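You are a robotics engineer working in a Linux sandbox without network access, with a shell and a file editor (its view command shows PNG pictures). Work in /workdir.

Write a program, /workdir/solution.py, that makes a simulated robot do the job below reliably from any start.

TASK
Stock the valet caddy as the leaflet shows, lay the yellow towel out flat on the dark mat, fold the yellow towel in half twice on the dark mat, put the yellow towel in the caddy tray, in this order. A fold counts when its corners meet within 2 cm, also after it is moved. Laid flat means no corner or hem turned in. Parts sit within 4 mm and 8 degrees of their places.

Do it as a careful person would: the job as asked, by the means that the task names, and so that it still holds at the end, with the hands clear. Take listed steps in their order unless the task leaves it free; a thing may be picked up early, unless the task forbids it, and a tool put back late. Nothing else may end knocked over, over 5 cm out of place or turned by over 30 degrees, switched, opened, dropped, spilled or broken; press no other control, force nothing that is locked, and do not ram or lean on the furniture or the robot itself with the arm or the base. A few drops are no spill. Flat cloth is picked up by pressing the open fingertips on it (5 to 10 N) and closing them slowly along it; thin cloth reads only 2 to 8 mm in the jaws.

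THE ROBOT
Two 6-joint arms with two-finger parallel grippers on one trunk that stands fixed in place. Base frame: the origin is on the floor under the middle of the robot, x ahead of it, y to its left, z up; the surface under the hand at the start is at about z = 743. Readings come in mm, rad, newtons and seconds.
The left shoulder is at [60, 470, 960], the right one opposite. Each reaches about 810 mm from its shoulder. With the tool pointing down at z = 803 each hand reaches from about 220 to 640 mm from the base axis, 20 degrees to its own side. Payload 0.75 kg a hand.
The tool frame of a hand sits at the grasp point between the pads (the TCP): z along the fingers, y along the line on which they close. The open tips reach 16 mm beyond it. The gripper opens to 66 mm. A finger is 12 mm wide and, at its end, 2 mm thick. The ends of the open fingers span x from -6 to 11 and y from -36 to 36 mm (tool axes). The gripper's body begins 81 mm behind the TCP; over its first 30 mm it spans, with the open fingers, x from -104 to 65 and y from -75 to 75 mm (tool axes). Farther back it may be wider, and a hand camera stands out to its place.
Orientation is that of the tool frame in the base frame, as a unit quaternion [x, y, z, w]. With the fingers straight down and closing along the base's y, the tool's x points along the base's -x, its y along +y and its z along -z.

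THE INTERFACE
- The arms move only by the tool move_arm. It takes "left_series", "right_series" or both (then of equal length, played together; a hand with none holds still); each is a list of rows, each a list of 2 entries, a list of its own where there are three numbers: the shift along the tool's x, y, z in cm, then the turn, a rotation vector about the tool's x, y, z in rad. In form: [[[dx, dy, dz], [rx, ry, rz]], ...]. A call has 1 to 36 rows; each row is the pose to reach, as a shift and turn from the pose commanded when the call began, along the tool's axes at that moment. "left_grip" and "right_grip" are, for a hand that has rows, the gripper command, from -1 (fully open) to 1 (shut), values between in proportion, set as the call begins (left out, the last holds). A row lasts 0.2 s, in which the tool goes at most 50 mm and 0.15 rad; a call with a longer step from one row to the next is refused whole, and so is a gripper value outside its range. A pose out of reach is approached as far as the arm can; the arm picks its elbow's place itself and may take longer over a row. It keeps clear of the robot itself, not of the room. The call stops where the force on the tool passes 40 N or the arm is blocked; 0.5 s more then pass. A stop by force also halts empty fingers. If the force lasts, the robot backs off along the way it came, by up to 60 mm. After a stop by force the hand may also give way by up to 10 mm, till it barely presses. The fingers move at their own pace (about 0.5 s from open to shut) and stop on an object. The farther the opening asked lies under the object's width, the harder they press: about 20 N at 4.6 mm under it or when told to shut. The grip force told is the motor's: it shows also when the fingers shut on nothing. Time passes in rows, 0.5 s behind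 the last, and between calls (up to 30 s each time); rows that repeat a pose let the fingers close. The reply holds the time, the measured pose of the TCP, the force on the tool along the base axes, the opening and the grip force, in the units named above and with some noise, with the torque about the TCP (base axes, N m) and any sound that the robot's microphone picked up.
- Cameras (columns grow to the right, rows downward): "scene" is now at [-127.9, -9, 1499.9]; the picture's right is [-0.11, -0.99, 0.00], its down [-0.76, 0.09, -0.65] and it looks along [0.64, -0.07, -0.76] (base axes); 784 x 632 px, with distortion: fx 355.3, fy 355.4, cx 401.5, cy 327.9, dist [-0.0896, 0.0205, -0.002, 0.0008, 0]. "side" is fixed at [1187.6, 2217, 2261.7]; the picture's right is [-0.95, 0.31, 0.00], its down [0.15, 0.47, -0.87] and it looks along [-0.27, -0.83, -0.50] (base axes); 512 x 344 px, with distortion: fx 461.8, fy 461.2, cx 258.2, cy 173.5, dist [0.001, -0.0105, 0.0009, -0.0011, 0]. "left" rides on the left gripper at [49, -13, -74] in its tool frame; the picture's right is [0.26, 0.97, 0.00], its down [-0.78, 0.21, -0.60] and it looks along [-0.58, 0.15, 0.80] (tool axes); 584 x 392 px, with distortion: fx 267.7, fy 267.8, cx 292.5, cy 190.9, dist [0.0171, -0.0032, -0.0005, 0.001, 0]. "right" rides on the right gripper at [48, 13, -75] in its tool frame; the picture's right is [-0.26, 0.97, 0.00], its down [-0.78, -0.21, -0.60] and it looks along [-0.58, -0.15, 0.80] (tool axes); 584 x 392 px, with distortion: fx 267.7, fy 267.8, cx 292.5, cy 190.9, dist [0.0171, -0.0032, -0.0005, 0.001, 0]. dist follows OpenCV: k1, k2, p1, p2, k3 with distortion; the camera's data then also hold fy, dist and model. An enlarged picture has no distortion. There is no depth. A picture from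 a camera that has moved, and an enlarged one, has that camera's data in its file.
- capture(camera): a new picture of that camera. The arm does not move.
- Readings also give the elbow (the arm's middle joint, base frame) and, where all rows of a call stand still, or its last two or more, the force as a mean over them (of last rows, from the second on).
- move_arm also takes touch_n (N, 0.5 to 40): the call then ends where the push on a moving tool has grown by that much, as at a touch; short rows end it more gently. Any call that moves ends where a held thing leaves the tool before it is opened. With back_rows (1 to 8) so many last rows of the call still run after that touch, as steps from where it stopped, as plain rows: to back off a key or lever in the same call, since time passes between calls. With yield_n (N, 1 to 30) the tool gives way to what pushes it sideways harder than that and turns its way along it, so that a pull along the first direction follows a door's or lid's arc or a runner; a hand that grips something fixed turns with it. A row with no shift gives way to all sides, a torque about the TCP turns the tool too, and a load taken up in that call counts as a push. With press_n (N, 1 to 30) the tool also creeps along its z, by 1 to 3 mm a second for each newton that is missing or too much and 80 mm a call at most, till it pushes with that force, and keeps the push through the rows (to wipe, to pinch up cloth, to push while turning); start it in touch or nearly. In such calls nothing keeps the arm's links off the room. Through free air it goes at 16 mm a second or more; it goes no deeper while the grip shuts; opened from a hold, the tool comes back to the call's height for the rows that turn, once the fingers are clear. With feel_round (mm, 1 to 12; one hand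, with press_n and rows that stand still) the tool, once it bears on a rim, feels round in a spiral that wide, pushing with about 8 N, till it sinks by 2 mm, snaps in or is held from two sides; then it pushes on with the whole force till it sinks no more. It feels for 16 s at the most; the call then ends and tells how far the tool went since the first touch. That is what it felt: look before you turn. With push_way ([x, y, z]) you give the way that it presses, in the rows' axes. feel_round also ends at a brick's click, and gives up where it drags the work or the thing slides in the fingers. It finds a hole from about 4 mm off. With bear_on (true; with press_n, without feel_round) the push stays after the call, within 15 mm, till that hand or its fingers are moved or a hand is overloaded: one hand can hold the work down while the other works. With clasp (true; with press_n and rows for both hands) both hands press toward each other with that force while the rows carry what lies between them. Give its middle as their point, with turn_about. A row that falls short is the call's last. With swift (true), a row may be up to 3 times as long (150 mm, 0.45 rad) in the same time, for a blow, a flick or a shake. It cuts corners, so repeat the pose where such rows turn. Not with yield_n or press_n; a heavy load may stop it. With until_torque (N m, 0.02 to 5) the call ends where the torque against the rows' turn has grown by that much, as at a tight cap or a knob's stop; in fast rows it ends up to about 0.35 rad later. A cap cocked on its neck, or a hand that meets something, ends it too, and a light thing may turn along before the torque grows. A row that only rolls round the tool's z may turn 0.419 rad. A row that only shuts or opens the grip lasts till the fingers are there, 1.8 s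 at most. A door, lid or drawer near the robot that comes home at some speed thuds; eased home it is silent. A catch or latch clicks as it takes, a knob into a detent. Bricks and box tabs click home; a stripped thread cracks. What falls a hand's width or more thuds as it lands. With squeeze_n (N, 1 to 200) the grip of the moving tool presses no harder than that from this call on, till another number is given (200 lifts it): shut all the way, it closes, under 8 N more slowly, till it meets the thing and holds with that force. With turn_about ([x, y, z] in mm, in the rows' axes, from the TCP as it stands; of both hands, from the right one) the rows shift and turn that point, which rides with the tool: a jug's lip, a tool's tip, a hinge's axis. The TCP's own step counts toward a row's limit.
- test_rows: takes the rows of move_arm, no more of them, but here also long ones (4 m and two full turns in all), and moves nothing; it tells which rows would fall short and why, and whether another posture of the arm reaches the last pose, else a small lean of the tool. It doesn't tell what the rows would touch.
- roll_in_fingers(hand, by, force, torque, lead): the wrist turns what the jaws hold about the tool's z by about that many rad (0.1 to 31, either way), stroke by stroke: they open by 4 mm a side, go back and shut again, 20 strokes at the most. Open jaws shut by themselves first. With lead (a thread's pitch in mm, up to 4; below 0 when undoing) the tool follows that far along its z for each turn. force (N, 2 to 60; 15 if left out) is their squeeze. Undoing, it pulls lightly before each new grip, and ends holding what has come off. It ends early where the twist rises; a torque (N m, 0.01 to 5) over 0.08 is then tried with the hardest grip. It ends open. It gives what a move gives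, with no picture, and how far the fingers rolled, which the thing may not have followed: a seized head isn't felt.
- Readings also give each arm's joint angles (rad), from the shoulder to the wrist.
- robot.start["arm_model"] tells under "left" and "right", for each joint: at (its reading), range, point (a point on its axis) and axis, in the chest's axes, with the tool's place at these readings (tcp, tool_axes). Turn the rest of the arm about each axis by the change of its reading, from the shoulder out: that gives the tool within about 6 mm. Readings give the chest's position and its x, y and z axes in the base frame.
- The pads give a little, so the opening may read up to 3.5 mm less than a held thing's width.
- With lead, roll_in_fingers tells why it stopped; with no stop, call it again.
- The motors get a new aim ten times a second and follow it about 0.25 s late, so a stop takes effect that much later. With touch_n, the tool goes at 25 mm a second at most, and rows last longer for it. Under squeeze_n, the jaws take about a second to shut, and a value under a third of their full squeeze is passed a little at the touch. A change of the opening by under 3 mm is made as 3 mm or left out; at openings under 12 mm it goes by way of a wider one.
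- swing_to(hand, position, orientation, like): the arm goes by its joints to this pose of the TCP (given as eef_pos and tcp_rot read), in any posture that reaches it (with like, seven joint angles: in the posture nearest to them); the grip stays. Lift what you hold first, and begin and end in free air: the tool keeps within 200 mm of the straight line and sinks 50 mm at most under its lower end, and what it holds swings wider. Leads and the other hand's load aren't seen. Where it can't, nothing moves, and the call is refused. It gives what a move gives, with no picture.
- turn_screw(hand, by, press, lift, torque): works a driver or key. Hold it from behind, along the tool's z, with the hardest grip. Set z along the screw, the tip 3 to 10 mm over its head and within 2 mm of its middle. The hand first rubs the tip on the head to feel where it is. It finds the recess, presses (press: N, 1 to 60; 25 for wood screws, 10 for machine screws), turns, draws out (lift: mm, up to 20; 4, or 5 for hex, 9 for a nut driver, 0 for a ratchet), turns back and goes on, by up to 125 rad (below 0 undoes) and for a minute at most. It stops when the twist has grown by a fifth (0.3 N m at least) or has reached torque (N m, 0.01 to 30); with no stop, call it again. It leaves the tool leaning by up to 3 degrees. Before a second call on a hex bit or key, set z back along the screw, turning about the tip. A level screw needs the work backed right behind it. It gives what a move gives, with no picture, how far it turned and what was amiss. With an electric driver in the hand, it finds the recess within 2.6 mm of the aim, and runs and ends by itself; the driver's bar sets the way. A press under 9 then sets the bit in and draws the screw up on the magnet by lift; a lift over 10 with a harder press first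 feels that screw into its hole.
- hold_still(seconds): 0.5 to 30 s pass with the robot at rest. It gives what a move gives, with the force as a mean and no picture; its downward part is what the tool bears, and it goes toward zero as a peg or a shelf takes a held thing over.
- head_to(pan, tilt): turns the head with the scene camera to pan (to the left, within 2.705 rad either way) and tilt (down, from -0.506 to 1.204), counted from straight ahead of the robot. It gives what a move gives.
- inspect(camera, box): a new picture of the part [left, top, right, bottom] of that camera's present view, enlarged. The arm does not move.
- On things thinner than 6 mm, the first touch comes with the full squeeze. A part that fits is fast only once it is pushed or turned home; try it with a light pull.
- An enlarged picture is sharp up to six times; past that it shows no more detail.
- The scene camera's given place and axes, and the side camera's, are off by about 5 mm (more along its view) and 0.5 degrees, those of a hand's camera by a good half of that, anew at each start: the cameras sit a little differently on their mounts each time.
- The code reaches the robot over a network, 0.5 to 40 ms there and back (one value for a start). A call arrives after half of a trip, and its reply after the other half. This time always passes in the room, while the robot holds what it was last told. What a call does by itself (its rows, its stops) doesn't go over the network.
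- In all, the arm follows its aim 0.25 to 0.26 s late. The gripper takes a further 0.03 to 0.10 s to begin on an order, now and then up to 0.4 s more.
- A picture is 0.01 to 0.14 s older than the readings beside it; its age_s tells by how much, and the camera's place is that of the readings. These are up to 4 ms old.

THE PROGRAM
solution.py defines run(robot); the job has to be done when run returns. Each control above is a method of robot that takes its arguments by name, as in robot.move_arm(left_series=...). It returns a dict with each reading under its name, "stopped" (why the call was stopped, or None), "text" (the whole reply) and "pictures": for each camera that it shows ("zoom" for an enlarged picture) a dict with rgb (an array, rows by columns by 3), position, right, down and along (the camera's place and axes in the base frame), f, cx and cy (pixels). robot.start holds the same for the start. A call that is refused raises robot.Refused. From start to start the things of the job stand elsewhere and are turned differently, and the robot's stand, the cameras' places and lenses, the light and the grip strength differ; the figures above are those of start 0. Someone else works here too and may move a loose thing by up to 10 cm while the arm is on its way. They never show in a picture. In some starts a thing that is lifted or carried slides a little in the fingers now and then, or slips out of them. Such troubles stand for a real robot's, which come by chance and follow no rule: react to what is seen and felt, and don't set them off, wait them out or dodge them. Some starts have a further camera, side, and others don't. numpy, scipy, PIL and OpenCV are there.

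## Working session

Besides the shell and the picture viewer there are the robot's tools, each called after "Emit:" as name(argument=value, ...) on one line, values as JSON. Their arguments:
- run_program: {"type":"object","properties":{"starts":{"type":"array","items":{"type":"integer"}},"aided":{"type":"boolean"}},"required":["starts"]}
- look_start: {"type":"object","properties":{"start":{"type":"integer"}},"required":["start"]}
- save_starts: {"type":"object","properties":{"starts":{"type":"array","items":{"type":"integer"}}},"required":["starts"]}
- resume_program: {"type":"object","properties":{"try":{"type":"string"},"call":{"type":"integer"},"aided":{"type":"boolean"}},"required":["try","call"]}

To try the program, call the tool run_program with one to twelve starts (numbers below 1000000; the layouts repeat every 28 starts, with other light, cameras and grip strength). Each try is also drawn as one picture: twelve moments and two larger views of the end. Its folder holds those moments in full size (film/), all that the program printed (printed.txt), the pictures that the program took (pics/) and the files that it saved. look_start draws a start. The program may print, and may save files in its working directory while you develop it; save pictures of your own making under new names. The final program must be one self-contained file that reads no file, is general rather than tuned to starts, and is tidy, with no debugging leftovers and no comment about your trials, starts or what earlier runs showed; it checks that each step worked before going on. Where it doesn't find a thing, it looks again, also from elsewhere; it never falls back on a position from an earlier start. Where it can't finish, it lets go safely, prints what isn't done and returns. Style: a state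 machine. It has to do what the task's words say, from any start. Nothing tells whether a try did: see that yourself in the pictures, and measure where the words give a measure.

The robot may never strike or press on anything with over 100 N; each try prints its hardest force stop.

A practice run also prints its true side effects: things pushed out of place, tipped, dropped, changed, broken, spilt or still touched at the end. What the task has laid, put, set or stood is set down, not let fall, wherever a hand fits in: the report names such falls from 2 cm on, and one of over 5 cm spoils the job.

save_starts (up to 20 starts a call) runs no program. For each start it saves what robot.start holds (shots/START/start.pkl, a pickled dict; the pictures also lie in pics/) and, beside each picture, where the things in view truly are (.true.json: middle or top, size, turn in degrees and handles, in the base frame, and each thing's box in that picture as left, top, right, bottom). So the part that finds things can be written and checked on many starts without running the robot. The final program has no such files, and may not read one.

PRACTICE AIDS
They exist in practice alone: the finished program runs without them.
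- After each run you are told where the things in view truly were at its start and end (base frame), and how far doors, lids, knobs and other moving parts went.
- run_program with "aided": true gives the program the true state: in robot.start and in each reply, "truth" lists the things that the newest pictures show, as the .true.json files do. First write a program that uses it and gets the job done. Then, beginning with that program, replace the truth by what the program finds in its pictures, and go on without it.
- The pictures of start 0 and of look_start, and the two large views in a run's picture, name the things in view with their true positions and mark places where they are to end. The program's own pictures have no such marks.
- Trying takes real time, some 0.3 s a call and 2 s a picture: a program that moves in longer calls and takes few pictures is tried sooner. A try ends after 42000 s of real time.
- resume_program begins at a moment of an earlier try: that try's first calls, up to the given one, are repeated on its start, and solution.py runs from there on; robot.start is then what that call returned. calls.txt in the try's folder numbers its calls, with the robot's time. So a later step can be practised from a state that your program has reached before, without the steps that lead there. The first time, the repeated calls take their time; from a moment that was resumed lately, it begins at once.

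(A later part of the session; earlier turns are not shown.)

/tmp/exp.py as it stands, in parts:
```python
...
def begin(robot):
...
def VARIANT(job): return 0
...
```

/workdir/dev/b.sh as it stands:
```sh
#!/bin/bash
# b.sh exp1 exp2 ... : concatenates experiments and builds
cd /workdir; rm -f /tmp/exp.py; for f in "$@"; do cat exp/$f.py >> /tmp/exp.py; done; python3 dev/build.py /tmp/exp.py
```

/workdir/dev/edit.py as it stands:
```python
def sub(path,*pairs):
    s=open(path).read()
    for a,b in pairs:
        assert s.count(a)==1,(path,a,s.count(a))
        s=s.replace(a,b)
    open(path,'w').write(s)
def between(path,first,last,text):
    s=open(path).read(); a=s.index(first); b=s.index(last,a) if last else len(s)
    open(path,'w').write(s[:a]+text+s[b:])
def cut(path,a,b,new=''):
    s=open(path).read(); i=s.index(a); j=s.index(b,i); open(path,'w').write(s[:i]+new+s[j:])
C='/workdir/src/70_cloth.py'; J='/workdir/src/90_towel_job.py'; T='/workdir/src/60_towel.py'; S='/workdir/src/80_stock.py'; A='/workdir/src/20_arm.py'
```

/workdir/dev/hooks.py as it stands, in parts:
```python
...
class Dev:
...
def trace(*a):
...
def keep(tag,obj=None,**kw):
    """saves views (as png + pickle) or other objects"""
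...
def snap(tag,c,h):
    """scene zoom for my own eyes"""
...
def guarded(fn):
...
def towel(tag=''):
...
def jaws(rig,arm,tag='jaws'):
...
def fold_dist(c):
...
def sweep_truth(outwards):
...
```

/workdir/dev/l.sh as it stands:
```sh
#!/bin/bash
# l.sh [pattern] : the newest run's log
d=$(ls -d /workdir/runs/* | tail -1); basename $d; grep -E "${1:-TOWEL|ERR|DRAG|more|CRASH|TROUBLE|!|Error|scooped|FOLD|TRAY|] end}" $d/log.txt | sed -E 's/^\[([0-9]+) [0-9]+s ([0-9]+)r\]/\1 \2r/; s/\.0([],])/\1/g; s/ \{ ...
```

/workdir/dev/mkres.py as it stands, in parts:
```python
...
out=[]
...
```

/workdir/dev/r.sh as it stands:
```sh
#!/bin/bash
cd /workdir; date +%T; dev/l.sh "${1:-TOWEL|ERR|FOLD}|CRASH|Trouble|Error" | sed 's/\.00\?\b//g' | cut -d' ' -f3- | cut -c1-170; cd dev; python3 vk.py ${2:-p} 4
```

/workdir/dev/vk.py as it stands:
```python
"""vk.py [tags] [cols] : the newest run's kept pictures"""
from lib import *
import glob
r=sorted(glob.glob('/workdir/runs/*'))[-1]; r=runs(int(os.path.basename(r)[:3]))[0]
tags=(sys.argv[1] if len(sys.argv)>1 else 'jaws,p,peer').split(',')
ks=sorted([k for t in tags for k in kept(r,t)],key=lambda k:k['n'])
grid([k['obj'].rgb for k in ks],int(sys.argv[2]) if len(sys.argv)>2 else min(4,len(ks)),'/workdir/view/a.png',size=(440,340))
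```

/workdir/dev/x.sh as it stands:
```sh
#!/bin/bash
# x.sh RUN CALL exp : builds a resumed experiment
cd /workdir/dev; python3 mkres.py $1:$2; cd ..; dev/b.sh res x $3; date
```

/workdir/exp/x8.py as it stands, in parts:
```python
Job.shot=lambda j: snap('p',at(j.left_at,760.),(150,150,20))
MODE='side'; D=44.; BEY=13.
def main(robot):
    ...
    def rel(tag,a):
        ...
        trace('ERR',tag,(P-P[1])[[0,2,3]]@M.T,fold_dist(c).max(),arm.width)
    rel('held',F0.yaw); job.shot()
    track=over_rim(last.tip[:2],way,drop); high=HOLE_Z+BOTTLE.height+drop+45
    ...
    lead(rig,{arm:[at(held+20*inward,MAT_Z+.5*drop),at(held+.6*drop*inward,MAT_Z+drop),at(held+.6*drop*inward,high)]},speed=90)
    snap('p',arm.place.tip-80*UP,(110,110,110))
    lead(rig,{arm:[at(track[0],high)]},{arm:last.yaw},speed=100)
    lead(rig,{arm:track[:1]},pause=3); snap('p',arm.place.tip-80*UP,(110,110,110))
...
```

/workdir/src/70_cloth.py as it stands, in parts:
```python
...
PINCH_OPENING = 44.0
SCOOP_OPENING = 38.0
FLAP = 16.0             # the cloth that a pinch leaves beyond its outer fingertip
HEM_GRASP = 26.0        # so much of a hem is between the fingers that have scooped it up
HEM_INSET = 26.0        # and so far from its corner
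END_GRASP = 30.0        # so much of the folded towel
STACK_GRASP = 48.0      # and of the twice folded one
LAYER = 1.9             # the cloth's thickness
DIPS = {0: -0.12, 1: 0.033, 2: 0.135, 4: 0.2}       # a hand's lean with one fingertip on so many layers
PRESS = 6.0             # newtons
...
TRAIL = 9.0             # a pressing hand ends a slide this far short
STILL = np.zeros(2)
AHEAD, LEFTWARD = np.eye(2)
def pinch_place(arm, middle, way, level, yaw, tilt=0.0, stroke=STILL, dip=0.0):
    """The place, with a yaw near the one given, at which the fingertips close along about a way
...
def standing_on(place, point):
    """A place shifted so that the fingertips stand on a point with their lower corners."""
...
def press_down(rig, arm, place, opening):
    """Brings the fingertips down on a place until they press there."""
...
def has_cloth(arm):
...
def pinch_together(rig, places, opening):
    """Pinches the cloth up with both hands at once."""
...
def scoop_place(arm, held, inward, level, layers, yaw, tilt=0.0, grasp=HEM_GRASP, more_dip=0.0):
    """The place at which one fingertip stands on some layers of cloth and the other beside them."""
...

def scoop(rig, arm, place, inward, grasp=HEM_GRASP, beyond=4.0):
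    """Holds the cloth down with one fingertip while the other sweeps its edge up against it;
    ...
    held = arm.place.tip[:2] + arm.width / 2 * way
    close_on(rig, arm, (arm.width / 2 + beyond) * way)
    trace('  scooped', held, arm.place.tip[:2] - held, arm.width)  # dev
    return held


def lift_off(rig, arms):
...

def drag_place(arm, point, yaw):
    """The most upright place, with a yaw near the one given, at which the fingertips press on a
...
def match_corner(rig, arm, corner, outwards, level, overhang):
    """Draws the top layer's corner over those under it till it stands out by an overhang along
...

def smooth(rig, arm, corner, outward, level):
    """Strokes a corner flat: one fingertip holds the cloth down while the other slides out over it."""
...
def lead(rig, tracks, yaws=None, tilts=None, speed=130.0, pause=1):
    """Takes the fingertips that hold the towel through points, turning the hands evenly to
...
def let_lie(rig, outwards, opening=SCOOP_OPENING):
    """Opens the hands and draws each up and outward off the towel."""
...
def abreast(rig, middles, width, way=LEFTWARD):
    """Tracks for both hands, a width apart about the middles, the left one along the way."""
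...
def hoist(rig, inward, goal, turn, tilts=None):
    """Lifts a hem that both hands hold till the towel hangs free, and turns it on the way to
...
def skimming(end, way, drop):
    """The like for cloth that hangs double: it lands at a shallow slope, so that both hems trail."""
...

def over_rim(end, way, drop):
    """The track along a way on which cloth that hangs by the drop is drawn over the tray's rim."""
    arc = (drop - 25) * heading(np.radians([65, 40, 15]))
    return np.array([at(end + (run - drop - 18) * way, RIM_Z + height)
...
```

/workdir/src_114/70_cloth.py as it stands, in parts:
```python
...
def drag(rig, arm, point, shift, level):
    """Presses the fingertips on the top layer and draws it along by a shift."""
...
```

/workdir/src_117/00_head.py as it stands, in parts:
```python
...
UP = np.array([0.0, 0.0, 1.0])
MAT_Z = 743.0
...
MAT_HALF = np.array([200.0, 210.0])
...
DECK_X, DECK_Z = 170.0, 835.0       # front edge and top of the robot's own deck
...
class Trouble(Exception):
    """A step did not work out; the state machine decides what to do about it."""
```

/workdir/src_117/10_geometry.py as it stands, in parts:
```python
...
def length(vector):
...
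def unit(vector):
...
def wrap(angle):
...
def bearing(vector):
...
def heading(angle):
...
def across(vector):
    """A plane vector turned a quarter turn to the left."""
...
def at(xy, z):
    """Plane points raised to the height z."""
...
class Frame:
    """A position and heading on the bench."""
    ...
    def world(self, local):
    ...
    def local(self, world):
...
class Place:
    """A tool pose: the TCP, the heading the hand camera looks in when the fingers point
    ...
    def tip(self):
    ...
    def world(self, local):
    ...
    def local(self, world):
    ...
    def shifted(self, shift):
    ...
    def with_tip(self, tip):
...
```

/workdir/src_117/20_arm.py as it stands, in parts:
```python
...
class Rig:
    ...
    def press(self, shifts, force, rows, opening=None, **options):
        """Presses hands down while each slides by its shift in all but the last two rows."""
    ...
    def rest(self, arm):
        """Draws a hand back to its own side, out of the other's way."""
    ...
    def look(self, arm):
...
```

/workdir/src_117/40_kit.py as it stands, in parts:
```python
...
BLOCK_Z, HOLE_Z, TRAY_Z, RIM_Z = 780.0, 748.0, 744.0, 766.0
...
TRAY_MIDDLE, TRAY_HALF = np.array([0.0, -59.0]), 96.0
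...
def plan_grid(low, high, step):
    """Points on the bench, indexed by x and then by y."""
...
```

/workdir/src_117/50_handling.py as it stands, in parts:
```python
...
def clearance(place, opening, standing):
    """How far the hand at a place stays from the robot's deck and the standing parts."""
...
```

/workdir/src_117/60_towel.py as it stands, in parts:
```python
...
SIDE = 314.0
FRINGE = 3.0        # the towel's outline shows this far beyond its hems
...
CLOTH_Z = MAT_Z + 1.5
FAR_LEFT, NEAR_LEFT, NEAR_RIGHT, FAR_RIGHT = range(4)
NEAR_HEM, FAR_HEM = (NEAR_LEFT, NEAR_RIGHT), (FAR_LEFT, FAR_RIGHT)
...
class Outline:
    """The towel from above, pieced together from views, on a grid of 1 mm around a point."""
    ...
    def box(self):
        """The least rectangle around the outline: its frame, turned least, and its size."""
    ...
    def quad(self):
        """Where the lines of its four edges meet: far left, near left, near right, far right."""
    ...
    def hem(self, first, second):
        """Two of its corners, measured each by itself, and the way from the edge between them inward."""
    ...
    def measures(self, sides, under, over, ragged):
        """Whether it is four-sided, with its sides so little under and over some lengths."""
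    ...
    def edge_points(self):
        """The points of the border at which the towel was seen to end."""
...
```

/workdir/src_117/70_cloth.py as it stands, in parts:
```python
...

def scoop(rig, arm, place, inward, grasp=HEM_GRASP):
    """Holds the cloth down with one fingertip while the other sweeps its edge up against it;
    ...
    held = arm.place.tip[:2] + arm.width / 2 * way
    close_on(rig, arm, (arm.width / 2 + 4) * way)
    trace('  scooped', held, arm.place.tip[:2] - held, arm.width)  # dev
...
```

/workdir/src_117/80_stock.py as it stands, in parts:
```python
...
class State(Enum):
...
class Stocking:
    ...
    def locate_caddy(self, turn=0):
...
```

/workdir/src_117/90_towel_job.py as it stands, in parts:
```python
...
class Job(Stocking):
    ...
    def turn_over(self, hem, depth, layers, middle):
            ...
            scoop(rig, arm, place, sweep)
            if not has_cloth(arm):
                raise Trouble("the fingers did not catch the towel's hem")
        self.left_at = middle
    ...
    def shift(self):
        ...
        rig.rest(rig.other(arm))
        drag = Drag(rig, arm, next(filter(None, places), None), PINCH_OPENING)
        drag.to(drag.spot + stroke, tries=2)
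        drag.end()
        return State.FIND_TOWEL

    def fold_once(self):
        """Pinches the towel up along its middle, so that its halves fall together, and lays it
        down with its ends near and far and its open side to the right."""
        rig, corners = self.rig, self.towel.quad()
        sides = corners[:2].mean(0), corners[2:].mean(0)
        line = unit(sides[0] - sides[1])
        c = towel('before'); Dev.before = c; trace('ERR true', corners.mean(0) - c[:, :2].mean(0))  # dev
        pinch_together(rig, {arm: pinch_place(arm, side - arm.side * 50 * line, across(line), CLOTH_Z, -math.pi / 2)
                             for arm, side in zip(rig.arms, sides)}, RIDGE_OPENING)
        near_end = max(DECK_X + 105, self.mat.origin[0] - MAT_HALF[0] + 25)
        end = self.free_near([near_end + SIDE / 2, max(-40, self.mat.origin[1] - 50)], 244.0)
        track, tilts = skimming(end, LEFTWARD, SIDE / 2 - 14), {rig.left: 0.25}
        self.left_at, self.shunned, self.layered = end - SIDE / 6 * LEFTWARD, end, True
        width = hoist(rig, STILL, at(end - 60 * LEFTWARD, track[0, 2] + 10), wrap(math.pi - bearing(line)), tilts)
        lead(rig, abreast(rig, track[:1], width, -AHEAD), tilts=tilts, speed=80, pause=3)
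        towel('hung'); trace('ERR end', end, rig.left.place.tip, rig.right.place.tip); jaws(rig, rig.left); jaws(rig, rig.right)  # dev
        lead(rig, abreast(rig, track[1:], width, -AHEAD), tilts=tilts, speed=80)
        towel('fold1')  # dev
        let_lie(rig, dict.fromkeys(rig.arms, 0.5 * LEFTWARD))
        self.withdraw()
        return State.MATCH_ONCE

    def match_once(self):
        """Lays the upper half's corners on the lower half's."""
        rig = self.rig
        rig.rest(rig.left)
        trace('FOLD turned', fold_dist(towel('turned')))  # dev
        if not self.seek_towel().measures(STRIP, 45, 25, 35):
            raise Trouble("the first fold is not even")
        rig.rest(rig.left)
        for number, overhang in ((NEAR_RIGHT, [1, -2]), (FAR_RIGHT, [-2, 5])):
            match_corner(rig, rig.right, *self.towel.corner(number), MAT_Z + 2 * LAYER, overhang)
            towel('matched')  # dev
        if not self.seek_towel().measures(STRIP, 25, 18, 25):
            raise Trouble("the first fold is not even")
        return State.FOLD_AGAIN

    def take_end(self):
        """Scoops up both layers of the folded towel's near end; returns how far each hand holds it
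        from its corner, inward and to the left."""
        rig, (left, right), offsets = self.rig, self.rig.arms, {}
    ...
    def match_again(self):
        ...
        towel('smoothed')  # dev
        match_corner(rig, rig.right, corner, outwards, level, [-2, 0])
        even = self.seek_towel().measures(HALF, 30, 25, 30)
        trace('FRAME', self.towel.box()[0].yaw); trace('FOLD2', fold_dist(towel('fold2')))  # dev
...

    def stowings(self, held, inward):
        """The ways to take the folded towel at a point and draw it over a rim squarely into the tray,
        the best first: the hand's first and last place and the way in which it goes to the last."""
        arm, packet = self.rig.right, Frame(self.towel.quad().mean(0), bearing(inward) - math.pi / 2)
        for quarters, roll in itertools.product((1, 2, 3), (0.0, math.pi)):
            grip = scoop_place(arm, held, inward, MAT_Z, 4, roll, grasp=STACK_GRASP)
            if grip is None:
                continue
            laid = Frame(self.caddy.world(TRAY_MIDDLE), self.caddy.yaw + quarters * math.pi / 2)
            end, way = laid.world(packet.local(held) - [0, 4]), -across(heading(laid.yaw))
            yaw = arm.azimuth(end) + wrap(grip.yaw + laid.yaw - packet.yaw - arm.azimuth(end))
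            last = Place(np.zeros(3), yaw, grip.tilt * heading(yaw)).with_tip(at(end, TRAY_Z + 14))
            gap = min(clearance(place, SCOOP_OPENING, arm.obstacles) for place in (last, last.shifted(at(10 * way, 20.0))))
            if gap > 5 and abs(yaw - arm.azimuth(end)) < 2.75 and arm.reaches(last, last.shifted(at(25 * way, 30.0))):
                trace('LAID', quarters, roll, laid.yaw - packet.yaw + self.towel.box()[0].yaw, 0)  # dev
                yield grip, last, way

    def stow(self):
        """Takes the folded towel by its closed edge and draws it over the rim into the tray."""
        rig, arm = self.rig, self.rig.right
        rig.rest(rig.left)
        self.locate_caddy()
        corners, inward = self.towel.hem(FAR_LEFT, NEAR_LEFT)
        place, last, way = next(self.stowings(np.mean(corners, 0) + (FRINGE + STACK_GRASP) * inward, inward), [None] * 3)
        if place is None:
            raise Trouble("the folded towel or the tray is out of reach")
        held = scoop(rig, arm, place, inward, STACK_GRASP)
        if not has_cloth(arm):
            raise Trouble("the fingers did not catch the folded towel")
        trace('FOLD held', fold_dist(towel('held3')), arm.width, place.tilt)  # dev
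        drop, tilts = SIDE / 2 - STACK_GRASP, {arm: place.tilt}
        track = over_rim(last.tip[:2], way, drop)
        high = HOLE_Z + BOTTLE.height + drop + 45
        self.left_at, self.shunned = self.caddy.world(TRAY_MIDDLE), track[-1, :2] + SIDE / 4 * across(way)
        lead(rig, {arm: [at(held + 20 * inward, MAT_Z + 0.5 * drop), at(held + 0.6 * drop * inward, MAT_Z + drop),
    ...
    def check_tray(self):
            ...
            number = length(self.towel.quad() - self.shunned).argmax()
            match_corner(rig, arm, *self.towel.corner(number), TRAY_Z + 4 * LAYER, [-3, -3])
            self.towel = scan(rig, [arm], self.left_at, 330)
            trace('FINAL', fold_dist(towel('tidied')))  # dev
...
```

```bash
cd /workdir; python3 - <<'E'
import sys; sys.path.insert(0,'dev')
from edit import *
cut(C,'def drag_place(','def smooth(','''def drag_place(arm, point, yaw, room=32.0):
    """The most upright place, with a yaw near the one given, at which the fingertips press on a
    point and have some room to slide; None if there is none."""
    leans = sorted(plan_grid([-0.6, -0.6], [0.65, 0.65], 0.1).reshape(-1, 2), key=length)
    for lean, askew in itertools.product(leans, (0.0, 0.25, -0.25)):
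        place = standing_on(Place(point, yaw + askew, lean), point)
        if (clearance(place, DRAG_OPENING, arm.obstacles) > 14
                and arm.reaches(place, place.shifted(at(room * heading(arm.azimuth(point)), 0.0)))):
            return place
    return None


class Drag:
    """Fingertips that press on the top layer of cloth and draw it along."""

    def __init__(self, rig, arm, place, opening=DRAG_OPENING):
        press_down(rig, arm, place, opening)
        self.rig, self.arm, self.command = rig, arm, arm.place.tip[:2]

    def __enter__(self):
        return self

    def __exit__(self, *_):
        """Takes the strain off first, so that the hand does not jump as it leaves the cloth."""
        self._steer(self.spot + 0.3 * (self.command - self.spot))
        lift_off(self.rig, [self.arm])

    @property
    def spot(self):
        return self.arm.place.tip[:2]

    def _steer(self, command):
        shift, self.command = command - self.command, command
        self.rig.press({self.arm: shift}, PRESS, rows=4 + int(length(shift) / 12))

    def to(self, goal, tries=2):
        if clearance(self.arm.place.shifted(at(goal - self.spot, 0.0)), self.arm.width, self.arm.obstacles) < 1:
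            raise Trouble(f"the {self.arm.name} hand has no room")
        self._steer(goal + 0.7 * TRAIL * unit(goal - self.spot))
        for _ in range(tries - 1):
            if length(goal - self.spot) > 2.5:
                self._steer(self.command + goal - self.spot)
        trace('  drag', goal - self.spot, 'lead', self.command - self.spot, self.arm.force)  # dev

    def edges(self, ways):
        """How far the towel reaches from the fingertips along some ways."""
        view = self.rig.look(self.arm)
        keep('pressing', view, tip=self.spot, outwards=ways)  # dev
        points = Outline([view], self.spot, 140).edge_points() - self.spot
        offsets = [(points @ way, np.abs(points @ across(way))) for way in ways]
        edges = [out[(aside < 18) & (out > aside.clip(5))] for out, aside in offsets]
        if min(map(len, edges)) < 5:
            raise Trouble("the towel's edges are not to be seen")
        return np.array([np.median(edge) for edge in edges])


def over_corner(arm, corner, outwards, level):
    """The place at which to press near a corner with the camera above it."""
    inward, azimuth = -unit(outwards.sum(0)), arm.azimuth(corner)
    roll = np.clip(wrap(bearing(inward) - 0.26 * arm.side - azimuth), -2.6, 2.6)
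    return drag_place(arm, at(corner + 60 * inward, level), azimuth + roll)


def match_edges(rig, arm, place, ways, overhang):
    """Draws the top layer over those under it till it stands out by an overhang along some ways.
    Only the outermost edge shows, so the layer is drawn in till the outline stays, which tells where
    the others end, and out till the outline comes along, which tells where it ends itself.
    Returns the slack that it has gained."""
    spots, reaches = np.zeros((2, 0, len(ways)))
    with Drag(rig, arm, place) as drag:
        start = drag.spot
        for _ in range(9):
            spots, reaches = np.vstack([spots, ways @ (drag.spot - start)]), np.vstack([reaches, drag.edges(ways)])
            trace('SWEEP', spots[-1], 'reach', reaches[-1], 'edge', (spots + reaches)[-1] - reaches[0], sweep_truth(ways))  # dev
            top_seen, under_seen = np.ptp(spots + reaches, axis=0) > 3, np.ptp(reaches, axis=0) > 3
            matched = (spots + reaches).min(0) - reaches.min(0) + overhang
            if top_seen.all() and under_seen.all():
                drag.to(start + matched @ ways, tries=3)
                trace('SWEEP end', ways @ (drag.spot - start), matched, sweep_truth(ways))  # dev
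                return spots.max(0) - matched
            drag.to(start + np.select([~under_seen, ~top_seen], [spots.min(0) - 7, spots.max(0) + 5], matched) @ ways)
    raise Trouble("the towel's corners lie too far apart")


''')
sub(C,("SCOOP_OPENING = 38.0\n","SCOOP_OPENING = 38.0\nDRAG_OPENING = 16.0\n"),("STACK_GRASP = 48.0","STACK_GRASP = 44.0"))
sub(J,('''        drag = Drag(rig, arm, next(filter(None, places), None), PINCH_OPENING)
        drag.to(drag.spot + stroke, tries=2)
        drag.end()
''','''        with Drag(rig, arm, next(filter(None, places), None), PINCH_OPENING) as drag:
            drag.to(drag.spot + stroke)
'''))
cut(J,'    def fold_once(','    def take_end(','''    def fold_once(self):
        """Pinches the towel up along its middle, so that its halves fall together, and lays it
        down with its ends near and far and its open side to the right."""
        rig, corners = self.rig, self.towel.quad()
        near_end = max(DECK_X + 105, self.mat.origin[0] - MAT_HALF[0] + 25)
        end = self.free_near([near_end + SIDE / 2, max(-40, self.mat.origin[1] - 50)], 244.0)
        far, near = sorted(rig.arms, key=lambda arm: length(end - arm.shoulder[:2]))
        sides = corners[:2].mean(0), corners[2:].mean(0)
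        line, laid = unit(sides[0] - sides[1]), far.side * AHEAD
        c = towel('before'); Dev.before = c * [-far.side, -far.side, 1]; trace('ERR true', corners.mean(0) - c[:, :2].mean(0), 'FAR', far.name)  # dev
        pinch_together(rig, {arm: pinch_place(arm, side - arm.side * 50 * line, across(line), CLOTH_Z, far.side * math.pi / 2)
                             for arm, side in zip(rig.arms, sides)}, RIDGE_OPENING)
        track, tilts = skimming(end, LEFTWARD, SIDE / 2 - 14), {near: 0.25}
        self.left_at, self.shunned, self.layered = end - SIDE / 6 * LEFTWARD, end, True
        width = hoist(rig, STILL, at(end - 60 * LEFTWARD, track[0, 2] + 10), wrap(bearing(laid) - bearing(line)), tilts)
        lead(rig, abreast(rig, track[:1], width, laid), tilts=tilts, speed=80, pause=3)
        towel('hung'); trace('ERR end', end, rig.left.place.tip, rig.right.place.tip); jaws(rig, rig.left); jaws(rig, rig.right)  # dev
        lead(rig, abreast(rig, track[1:], width, laid), tilts=tilts, speed=80)
        towel('fold1')  # dev
        let_lie(rig, dict.fromkeys(rig.arms, 0.5 * LEFTWARD))
        self.withdraw()
        return State.MATCH_ONCE

    def match_once(self):
        """Lays the upper half's edge on the lower half's at both ends. Slack would push it out
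        again, and is therefore drawn round the crease."""
        rig, arm, level = self.rig, self.rig.right, MAT_Z + 2 * LAYER
        rig.rest(rig.left)
        trace('FOLD turned', fold_dist(towel('turned')))  # dev
        if not self.seek_towel().measures(STRIP, 45, 25, 35):
            raise Trouble("the first fold is not even")
        rig.rest(rig.left)
        for number in (NEAR_RIGHT, FAR_RIGHT):
            corner, outwards = self.towel.corner(number)
            side, end = sorted(outwards, key=lambda way: way @ LEFTWARD)
            slack = match_edges(rig, arm, over_corner(arm, corner, outwards, level), side[None], 0.0)[0]
            towel('swept')  # dev
            by_crease = drag_place(arm, at(corner - 60 * end - (SIDE / 2 - 40) * side, level), arm.place.yaw, slack)
            if slack > 8 and by_crease:
                with Drag(rig, arm, by_crease) as drag:
                    drag.to(drag.spot - (slack - 2) * side, tries=3)
                trace('VARIANT slack', round(slack)); towel('matched')  # dev
        if not self.seek_towel().measures(STRIP, 25, 25, 30):
            raise Trouble("the first fold is not even")
        return State.FOLD_AGAIN

''')
cut(J,'    def stowings(','        if not has_cloth(arm):\n            raise Trouble("the fingers did not catch the folded towel")','''    def stowings(self, held, inward):
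        """The ways to take the folded towel at a point and draw it over a rim squarely into the tray,
        the best first: the hand's first and last place and the way in which it goes to the last."""
        arm, packet = self.rig.right, Frame(self.towel.quad().mean(0), bearing(inward) - math.pi / 2)
        for quarters, roll in itertools.product((2, 3, 1), (-math.pi / 2, math.pi / 2)):
            grip = scoop_place(arm, held, inward, MAT_Z, 4, roll, grasp=STACK_GRASP)
            laid = Frame(self.caddy.world(TRAY_MIDDLE), self.caddy.yaw + quarters * math.pi / 2)
            end, way = laid.world(packet.local(held) - [0, 2]), -across(heading(laid.yaw))
            if grip is None or over_rim(end, way)[0, 0] < DECK_X + 45:
                continue
            yaw = arm.azimuth(end) + wrap(grip.yaw + laid.yaw - packet.yaw - arm.azimuth(end))
            last = Place(np.zeros(3), yaw, grip.tilt * heading(yaw)).with_tip(at(end, TRAY_Z + 14))
            gap = min(clearance(place, SCOOP_OPENING, arm.obstacles) for place in (last, last.shifted(at(10 * way, 20.0))))
            if gap > 5 and abs(yaw - arm.azimuth(end)) < 2.2 and arm.reaches(last, last.shifted(at(25 * way, 30.0))):
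                trace('LAID', quarters, roll, laid.yaw - packet.yaw + self.towel.box()[0].yaw, 0)  # dev
                yield grip, last, way

    def stow(self):
        """Takes the folded towel by the crease that wraps all its layers and draws it over the rim into the tray."""
        rig, arm = self.rig, self.rig.right
        rig.rest(rig.left)
        self.locate_caddy()
        corners, inward = self.towel.hem(*NEAR_HEM)
        place, last, way = next(self.stowings(np.mean(corners, 0) + STACK_GRASP * inward, inward), [None] * 3)
        if place is None:
            raise Trouble("the folded towel or the tray is out of reach")
        held = scoop(rig, arm, place, inward, STACK_GRASP, beyond=8.0)
''')
sub(J,("track = over_rim(last.tip[:2], way, drop)","track = over_rim(last.tip[:2], way)"),
 ("        drop, tilts = SIDE / 2 - STACK_GRASP, {arm: place.tilt}","        drop, tilts = STACK_DROP, {arm: place.tilt}"),
 ("track[-1, :2] + SIDE / 4 * across(way)","track[-1, :2] - SIDE / 4 * across(way)"),
 ("        match_corner(rig, rig.right, corner, outwards, level, [-2, 0])\n","        if VARIANT(self) % 2: match_edges(rig, rig.right, over_corner(rig.right, corner, outwards, level), outwards, -3.0)  # dev\n"),
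 ('''            match_corner(rig, arm, *self.towel.corner(number), TRAY_Z + 4 * LAYER, [-3, -3])
''','''            corner, outwards = self.towel.corner(number)
            match_edges(rig, arm, over_corner(arm, corner, outwards, TRAY_Z + 4 * LAYER), outwards, -4.0)
'''))
sub(C,('''def over_rim(end, way, drop):
    """The track along a way on which cloth that hangs by the drop is drawn over the tray's rim."""
''','''def over_rim(end, way, drop=STACK_DROP):
    """The track along a way on which cloth that hangs by the drop is drawn over the tray's rim."""
'''),("LAYER = 1.9 ","STACK_DROP = SIDE / 2 - STACK_GRASP\nLAYER = 1.9 "))
E
cat > exp/x9.py <<'E'
Job.shot=lambda j: snap('p',at(j.left_at,760.),(130,130,20))
def main(robot):
    job,rig,L,R=begin(robot); job.seek_towel(); Dev.before=np.array([[1,1,0],[1,-1,0],[-1,-1,0],[-1,1,0]]); job.shot()
    trace('TOWEL before',Dev.before*100.); trace('FRAME',job.towel.box()[0].yaw); towel('fold2')
    job.stow(); job.shot(); job.check_tray(); job.shot()
run=guarded(main)
E
dev/x.sh 116_start292 624 x9
```

```text
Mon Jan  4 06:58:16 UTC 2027
```

Emit:
resume_program(try="116_start292", call=624, aided=true)

```text
start 292: the program ran to its end; ended at 1039 s after 77 calls; force stops 0; side effects: none; picture: runs/120_start292/film.png
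truly, at the start (base frame, mm): valet caddy middle [402.0, -473.0, 760.0], turned -39.0 degrees; glass cleaner bottle middle [254.0, 250.0, 800.0], turned -56.0 degrees; wax bottle middle [371.0, 210.0, 800.0], turned -97.0 degrees; wheel cleaner bottle middle [263.0, 426.0, 800.0], turned 154.0 degrees; touch-up paint stick middle [235.0, 361.0, 782.0], turned 161.0 degrees; lacquer stick middle [261.0, 180.0, 782.0], turned 65.0 degrees; door seal stick middle [488.0, 434.0, 782.0], turned -55.0 degrees; lock oil stick middle [323.0, 308.0, 782.0], turned 12.0 degrees; yellow towel middle [526.0, 283.0, 758.0], its own corners [[506.0, 312.0, 742.0], [609.0, 226.0, 760.0], [596.0, 243.0, 778.0], [374.0, 334.0, 741.0]], 30% lying open; dark mat top [435.0, -60.0, 743.0], turned -90.0 degrees; caddy tray top [365.0, -519.0, 744.0], turned -39.0 degrees
truly, at the end (base frame, mm): valet caddy middle [402.0, -473.0, 760.0], turned -39.0 degrees; glass cleaner bottle middle [428.0, -331.0, 808.0], turned -106.0 degrees; wax bottle middle [482.0, -374.0, 808.0], turned -178.0 degrees; wheel cleaner bottle middle [534.0, -415.0, 808.0], turned -157.0 degrees; touch-up paint stick middle [385.0, -372.0, 790.0], turned 136.0 degrees; lacquer stick middle [425.0, -403.0, 790.0], turned 57.0 degrees; door seal stick middle [465.0, -435.0, 790.0], turned -128.0 degrees; lock oil stick middle [505.0, -468.0, 790.0], turned -31.0 degrees; yellow towel middle [358.0, -522.0, 751.0], its own corners [[257.0, -511.0, 749.0], [266.0, -540.0, 745.0], [253.0, -509.0, 745.0], [244.0, -521.0, 745.0]], 26% lying open; dark mat top [435.0, -60.0, 743.0], turned -90.0 degrees; caddy tray top [365.0, -519.0, 744.0], turned -39.0 degrees
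```

```bash
cd /workdir; dev/r.sh "ERR|SWEEP|scooped|LAID|TRAY|measures" p; python3 dev/uv.py 120
```

```text
07:02:57
120_start292
LAID 2 1.57 4.06 0
  scooped [340.1,-103.2] [5.7,-3.3] 6.50
TRAY [-3.9,-8.4] [26,13,14,34,22,14]
measures [356.6,-521.8] -0.78 [-4.9,-9.7,11.4,-12.7] rag 12.88 area 0.26
SWEEP [0,0] reach [37.5,35.5] edge [0,0] L1(38,4,2) L2(24,34,2) L3(35,25,4) L4(23,21,8)
SWEEP [-7.4,-7.6] reach [44.3,42.5] edge [-0.53,-0.65] L1(46,11,2) L2(31,40,4) L3(36,25,7) L4(24,19,7)
SWEEP [4.4,3.56] reach [33.2,31.9] edge [0.15,-0.01] L1(34,0,2) L2(18,30,2) L3(35,26,2) L4(23,20,7)
SWEEP [9.5,7.6] reach [33,29.2] edge [5.1,1.3] L1(29,-4,2) L2(14,26,2) L3(34,26,3) L4(23,19,6)
SWEEP [-2.1,14.9] reach [41.2,25.6] edge [1.56,4.96] L1(40,-11,2) L2(26,19,2) L3(42,21,2) L4(23,22,6)
SWEEP end [1.59,3.62] [-0,5.3] L1(37,0,2) L2(23,31,2) L3(40,25,2) L4(23,21,6)
measures [353.4,-524.5] 0.78 [-12.3,12.8,-6.1,-4] rag 11.90 area 0.26
292@633 fold2 (-23,3,0)(-5,11,1)(-11,-1,5)=23 
   held3 (-22,3,0)(-5,9,1)(-11,-3,5)=22 tray (-28,19,0)(-7,12,2)(-12,-1,5)=33 tidied (-29,17,0)(0,15,0)(-4,-1,4)=33
```

View /workdir/view/a.png

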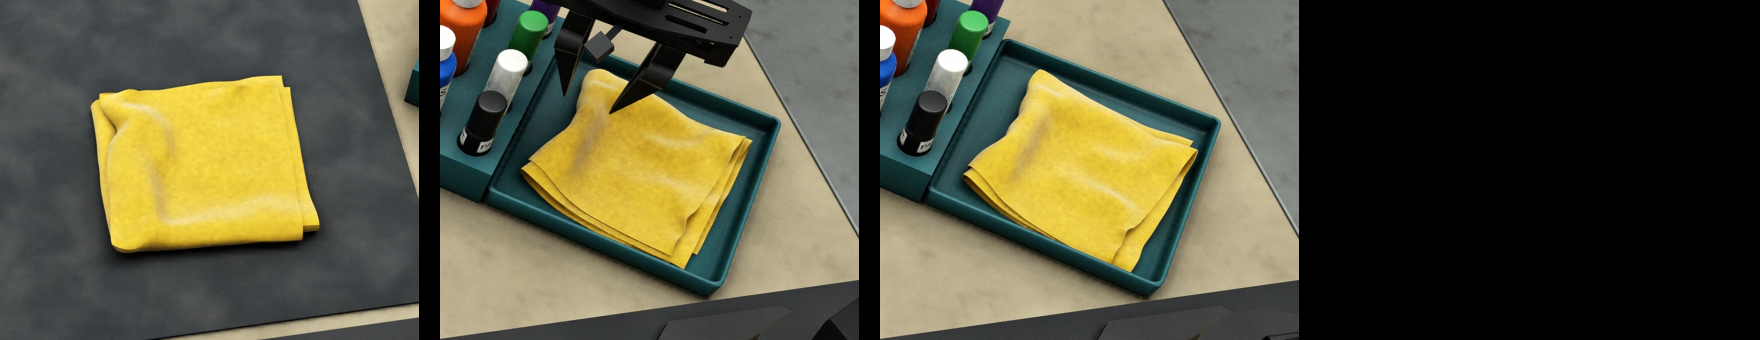

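```bash
cd /workdir; python3 - <<'E'
import sys; sys.path.insert(0,'dev')
from edit import *
sub('exp/x8.py',("D=44.; BEY=13.","D=30.; BEY=6."),
("    snap('p',arm.place.tip-80*UP,(110,110,110))\n","    snap('p',arm.place.tip-50*UP,(80,80,80)); rel('hang',F0.yaw)\n"),
("snap('p',arm.place.tip-80*UP,(110,110,110))\n    lead(rig,{arm:track[1:]},speed=70);","rel('hang2',F0.yaw+turn)\n    lead(rig,{arm:track[1:4]},speed=70); rel('mid',F0.yaw+turn); job.shot(); lead(rig,{arm:track[4:]},speed=70); rel('in',F0.yaw+turn);"),
("    rel('held',F0.yaw); job.shot()","    rel('held',F0.yaw); Dev.jaws=True; jaws(rig,arm,'p'); Dev.jaws=False"))
E
dev/x.sh 116_start292 624 x8
```

```text
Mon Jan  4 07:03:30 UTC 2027
```

Emit:
resume_program(try="116_start292", call=624, aided=true)

```text
start 292: the program ran to its end; ended at 990 s after 36 calls; force stops 0; side effects: none; picture: runs/121_start292/film.png
truly, at the start (base frame, mm): valet caddy middle [402.0, -473.0, 760.0], turned -39.0 degrees; glass cleaner bottle middle [254.0, 250.0, 800.0], turned -56.0 degrees; wax bottle middle [371.0, 210.0, 800.0], turned -97.0 degrees; wheel cleaner bottle middle [263.0, 426.0, 800.0], turned 154.0 degrees; touch-up paint stick middle [235.0, 361.0, 782.0], turned 161.0 degrees; lacquer stick middle [261.0, 180.0, 782.0], turned 65.0 degrees; door seal stick middle [488.0, 434.0, 782.0], turned -55.0 degrees; lock oil stick middle [323.0, 308.0, 782.0], turned 12.0 degrees; yellow towel middle [526.0, 283.0, 758.0], its own corners [[506.0, 312.0, 742.0], [609.0, 226.0, 760.0], [596.0, 243.0, 778.0], [374.0, 334.0, 741.0]], 30% lying open; dark mat top [435.0, -60.0, 743.0], turned -90.0 degrees; caddy tray top [365.0, -519.0, 744.0], turned -39.0 degrees
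truly, at the end (base frame, mm): valet caddy middle [402.0, -473.0, 760.0], turned -39.0 degrees; glass cleaner bottle middle [428.0, -331.0, 808.0], turned -106.0 degrees; wax bottle middle [482.0, -374.0, 808.0], turned -178.0 degrees; wheel cleaner bottle middle [535.0, -415.0, 808.0], turned -157.0 degrees; touch-up paint stick middle [385.0, -372.0, 790.0], turned 136.0 degrees; lacquer stick middle [425.0, -403.0, 790.0], turned 57.0 degrees; door seal stick middle [465.0, -435.0, 790.0], turned -128.0 degrees; lock oil stick middle [505.0, -468.0, 790.0], turned -31.0 degrees; yellow towel middle [409.0, -543.0, 762.0], its own corners [[371.0, -623.0, 746.0], [404.0, -611.0, 746.0], [417.0, -592.0, 746.0], [502.0, -577.0, 741.0]], 27% lying open; dark mat top [435.0, -60.0, 743.0], turned -90.0 degrees; caddy tray top [365.0, -519.0, 744.0], turned -39.0 degrees
```

```bash
cd /workdir; dev/r.sh "ERR|scooped" p
```

```text
07:05:55
121_start292
ERR plan 0.61 1.51 -0 0.90 [-0.78,0.62]
  scooped [328.4,-103.2] [1.57,-4.3] 9.50
ERR held [[-23.1,2.3,0],[-5.3,10.8,1],[-11,-0.3,5]] 23 9.50
ERR hang [[10.8,38.3,123],[-53,98.4,5],[15.9,68.5,136]] 153 9.50
ERR hang2 [[7.5,21.8,3],[-42.8,72.8,-8],[32,42.4,9]] 85 9.20
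ERR mid [[26.5,24.6,-6],[-46.4,67.7,-8],[48.9,21.3,9]] 107 9.20
ERR in [[23,0.9,1],[-62.7,59.4,-5],[51.7,-17.7,0]] 138 9.20
ERR tray [[23,0.9,0],[-62.7,59.4,-5],[52.3,-18.5,0]] 139 38.20
```

View /workdir/view/a.png

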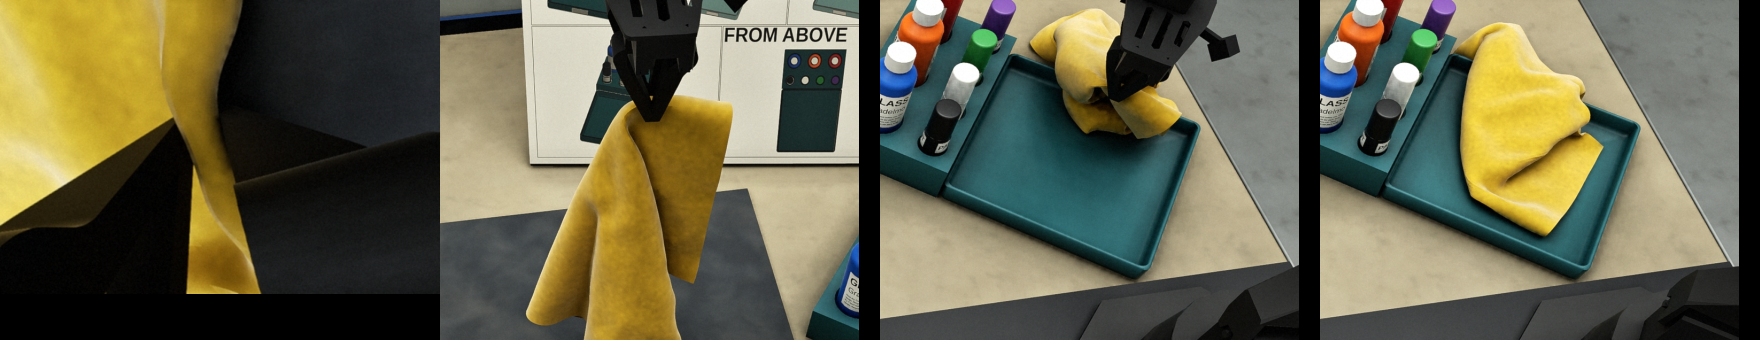

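```bash
cd /workdir; sed -i "s/D=30.; BEY=6./D=55.; BEY=6./" exp/x8.py; dev/x.sh 116_start292 624 x8
```

```text
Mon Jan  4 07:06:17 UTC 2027
```

Emit:
resume_program(try="116_start292", call=624, aided=true)

```text
start 292: the program ran to its end; ended at 985 s after 35 calls; force stops 0; side effects: none; picture: runs/122_start292/film.png
truly, at the start (base frame, mm): valet caddy middle [402.0, -473.0, 760.0], turned -39.0 degrees; glass cleaner bottle middle [254.0, 250.0, 800.0], turned -56.0 degrees; wax bottle middle [371.0, 210.0, 800.0], turned -97.0 degrees; wheel cleaner bottle middle [263.0, 426.0, 800.0], turned 154.0 degrees; touch-up paint stick middle [235.0, 361.0, 782.0], turned 161.0 degrees; lacquer stick middle [261.0, 180.0, 782.0], turned 65.0 degrees; door seal stick middle [488.0, 434.0, 782.0], turned -55.0 degrees; lock oil stick middle [323.0, 308.0, 782.0], turned 12.0 degrees; yellow towel middle [526.0, 283.0, 758.0], its own corners [[506.0, 312.0, 742.0], [609.0, 226.0, 760.0], [596.0, 243.0, 778.0], [374.0, 334.0, 741.0]], 30% lying open; dark mat top [435.0, -60.0, 743.0], turned -90.0 degrees; caddy tray top [365.0, -519.0, 744.0], turned -39.0 degrees
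truly, at the end (base frame, mm): valet caddy middle [402.0, -473.0, 760.0], turned -39.0 degrees; glass cleaner bottle middle [428.0, -331.0, 808.0], turned -106.0 degrees; wax bottle middle [482.0, -374.0, 808.0], turned -178.0 degrees; wheel cleaner bottle middle [535.0, -415.0, 808.0], turned -157.0 degrees; touch-up paint stick middle [385.0, -372.0, 790.0], turned 136.0 degrees; lacquer stick middle [425.0, -403.0, 790.0], turned 57.0 degrees; door seal stick middle [465.0, -435.0, 790.0], turned -128.0 degrees; lock oil stick middle [505.0, -468.0, 790.0], turned -31.0 degrees; yellow towel middle [362.0, -512.0, 753.0], its own corners [[369.0, -611.0, 750.0], [383.0, -599.0, 745.0], [369.0, -616.0, 745.0], [381.0, -617.0, 746.0]], 23% lying open; dark mat top [435.0, -60.0, 743.0], turned -90.0 degrees; caddy tray top [365.0, -519.0, 744.0], turned -39.0 degrees
```

```bash
cd /workdir; dev/r.sh "ERR|scooped" p
```

```text
07:09:10
122_start292
ERR plan 0.61 1.51 -0 0.90 [-0.78,0.62]
  scooped [351.4,-104.3] [1.82,-3.12] 6.50
ERR held [[-23.1,2.3,0],[-5.3,9.8,1],[-9,-1.3,5]] 23 6.50
ERR hang [[-14.4,-21.4,2],[-6.1,2.8,-6],[-6.3,8.8,10]] 32 5.50
ERR hang2 [[-13.3,-22.3,2],[-5.4,2.2,-6],[-4.4,9.2,10]] 34 5.50
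ERR mid [[-20.4,2.3,0],[-3.3,11.2,0],[-4.6,-2.2,3]] 21 5.50
ERR in [[-22,1.1,0],[-7.7,10.4,1],[-4.8,-3.6,5]] 22 5.50
ERR tray [[-22,1.1,0],[-6.3,10.2,1],[-4,-3,5]] 22 37.50
```

View /workdir/view/a.png

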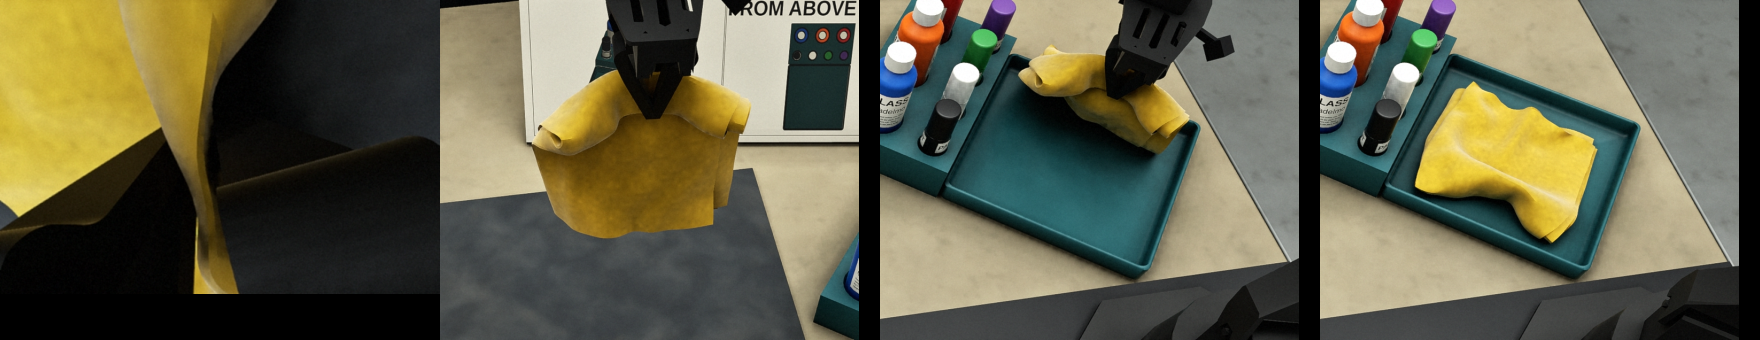

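```bash
cd /workdir; python3 - <<'E'
import sys; sys.path.insert(0,'dev')
from edit import *
sub(C,("STACK_GRASP = 44.0","STACK_GRASP = 54.0"))
sub(J,("STACK_GRASP, beyond=8.0)","STACK_GRASP)"),("np.mean(corners, 0) + STACK_GRASP * inward","np.mean(corners, 0) + (FRINGE + STACK_GRASP) * inward"))
sub(C,("def scoop(rig, arm, place, inward, grasp=HEM_GRASP, beyond=4.0):","def scoop(rig, arm, place, inward, grasp=HEM_GRASP):"),("(arm.width / 2 + beyond) * way","(arm.width / 2 + 4) * way"))
sub('exp/x9.py',("job.stow(); job.shot(); job.check_tray(); job.shot()","job.stow(); towel('tray'); job.shot()"))
E
dev/x.sh 116_start292 624 x9
```

```text
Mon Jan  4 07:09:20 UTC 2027
```

Emit:
resume_program(try="116_start292", call=624, aided=true)

```text
start 292: the program ran to its end; ended at 989 s after 32 calls; force stops 0; side effects: none; picture: runs/123_start292/film.png
truly, at the start (base frame, mm): valet caddy middle [402.0, -473.0, 760.0], turned -39.0 degrees; glass cleaner bottle middle [254.0, 250.0, 800.0], turned -56.0 degrees; wax bottle middle [371.0, 210.0, 800.0], turned -97.0 degrees; wheel cleaner bottle middle [263.0, 426.0, 800.0], turned 154.0 degrees; touch-up paint stick middle [235.0, 361.0, 782.0], turned 161.0 degrees; lacquer stick middle [261.0, 180.0, 782.0], turned 65.0 degrees; door seal stick middle [488.0, 434.0, 782.0], turned -55.0 degrees; lock oil stick middle [323.0, 308.0, 782.0], turned 12.0 degrees; yellow towel middle [526.0, 283.0, 758.0], its own corners [[506.0, 312.0, 742.0], [609.0, 226.0, 760.0], [596.0, 243.0, 778.0], [374.0, 334.0, 741.0]], 30% lying open; dark mat top [435.0, -60.0, 743.0], turned -90.0 degrees; caddy tray top [365.0, -519.0, 744.0], turned -39.0 degrees
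truly, at the end (base frame, mm): valet caddy middle [402.0, -473.0, 760.0], turned -39.0 degrees; glass cleaner bottle middle [428.0, -331.0, 808.0], turned -106.0 degrees; wax bottle middle [482.0, -374.0, 808.0], turned -178.0 degrees; wheel cleaner bottle middle [535.0, -415.0, 808.0], turned -157.0 degrees; touch-up paint stick middle [385.0, -372.0, 790.0], turned 136.0 degrees; lacquer stick middle [425.0, -403.0, 790.0], turned 57.0 degrees; door seal stick middle [465.0, -435.0, 790.0], turned -128.0 degrees; lock oil stick middle [505.0, -468.0, 790.0], turned -31.0 degrees; yellow towel middle [358.0, -518.0, 753.0], its own corners [[266.0, -496.0, 751.0], [257.0, -570.0, 765.0], [259.0, -502.0, 745.0], [256.0, -500.0, 746.0]], 26% lying open; dark mat top [435.0, -60.0, 743.0], turned -90.0 degrees; caddy tray top [365.0, -519.0, 744.0], turned -39.0 degrees; valet leaflet middle [771.0, -256.0, 873.0], turned -99.0 degrees
```

```bash
cd /workdir; dev/r.sh "ERR|SWEEP|scooped|LAID|TRAY|measures|TOWEL tray" p; python3 dev/uv.py 123
```

```text
07:11:51
123_start292
LAID 2 1.57 4.07 0
  scooped [353.5,-105.5] [3.71,2.54] 4.20
TOWEL tray [[266,-496,751],[257,-570,765],[259,-502,745],[256,-500,746]] open 0.26 top 779
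292@633 fold2 (-23,3,0)(-5,11,1)(-11,-1,5)=23 
   held3 (-24,14,0)(-2,6,1)(-11,-5,5)=28 tray (-39,56,20)(4,0,1)(-2,-9,6)=75
```

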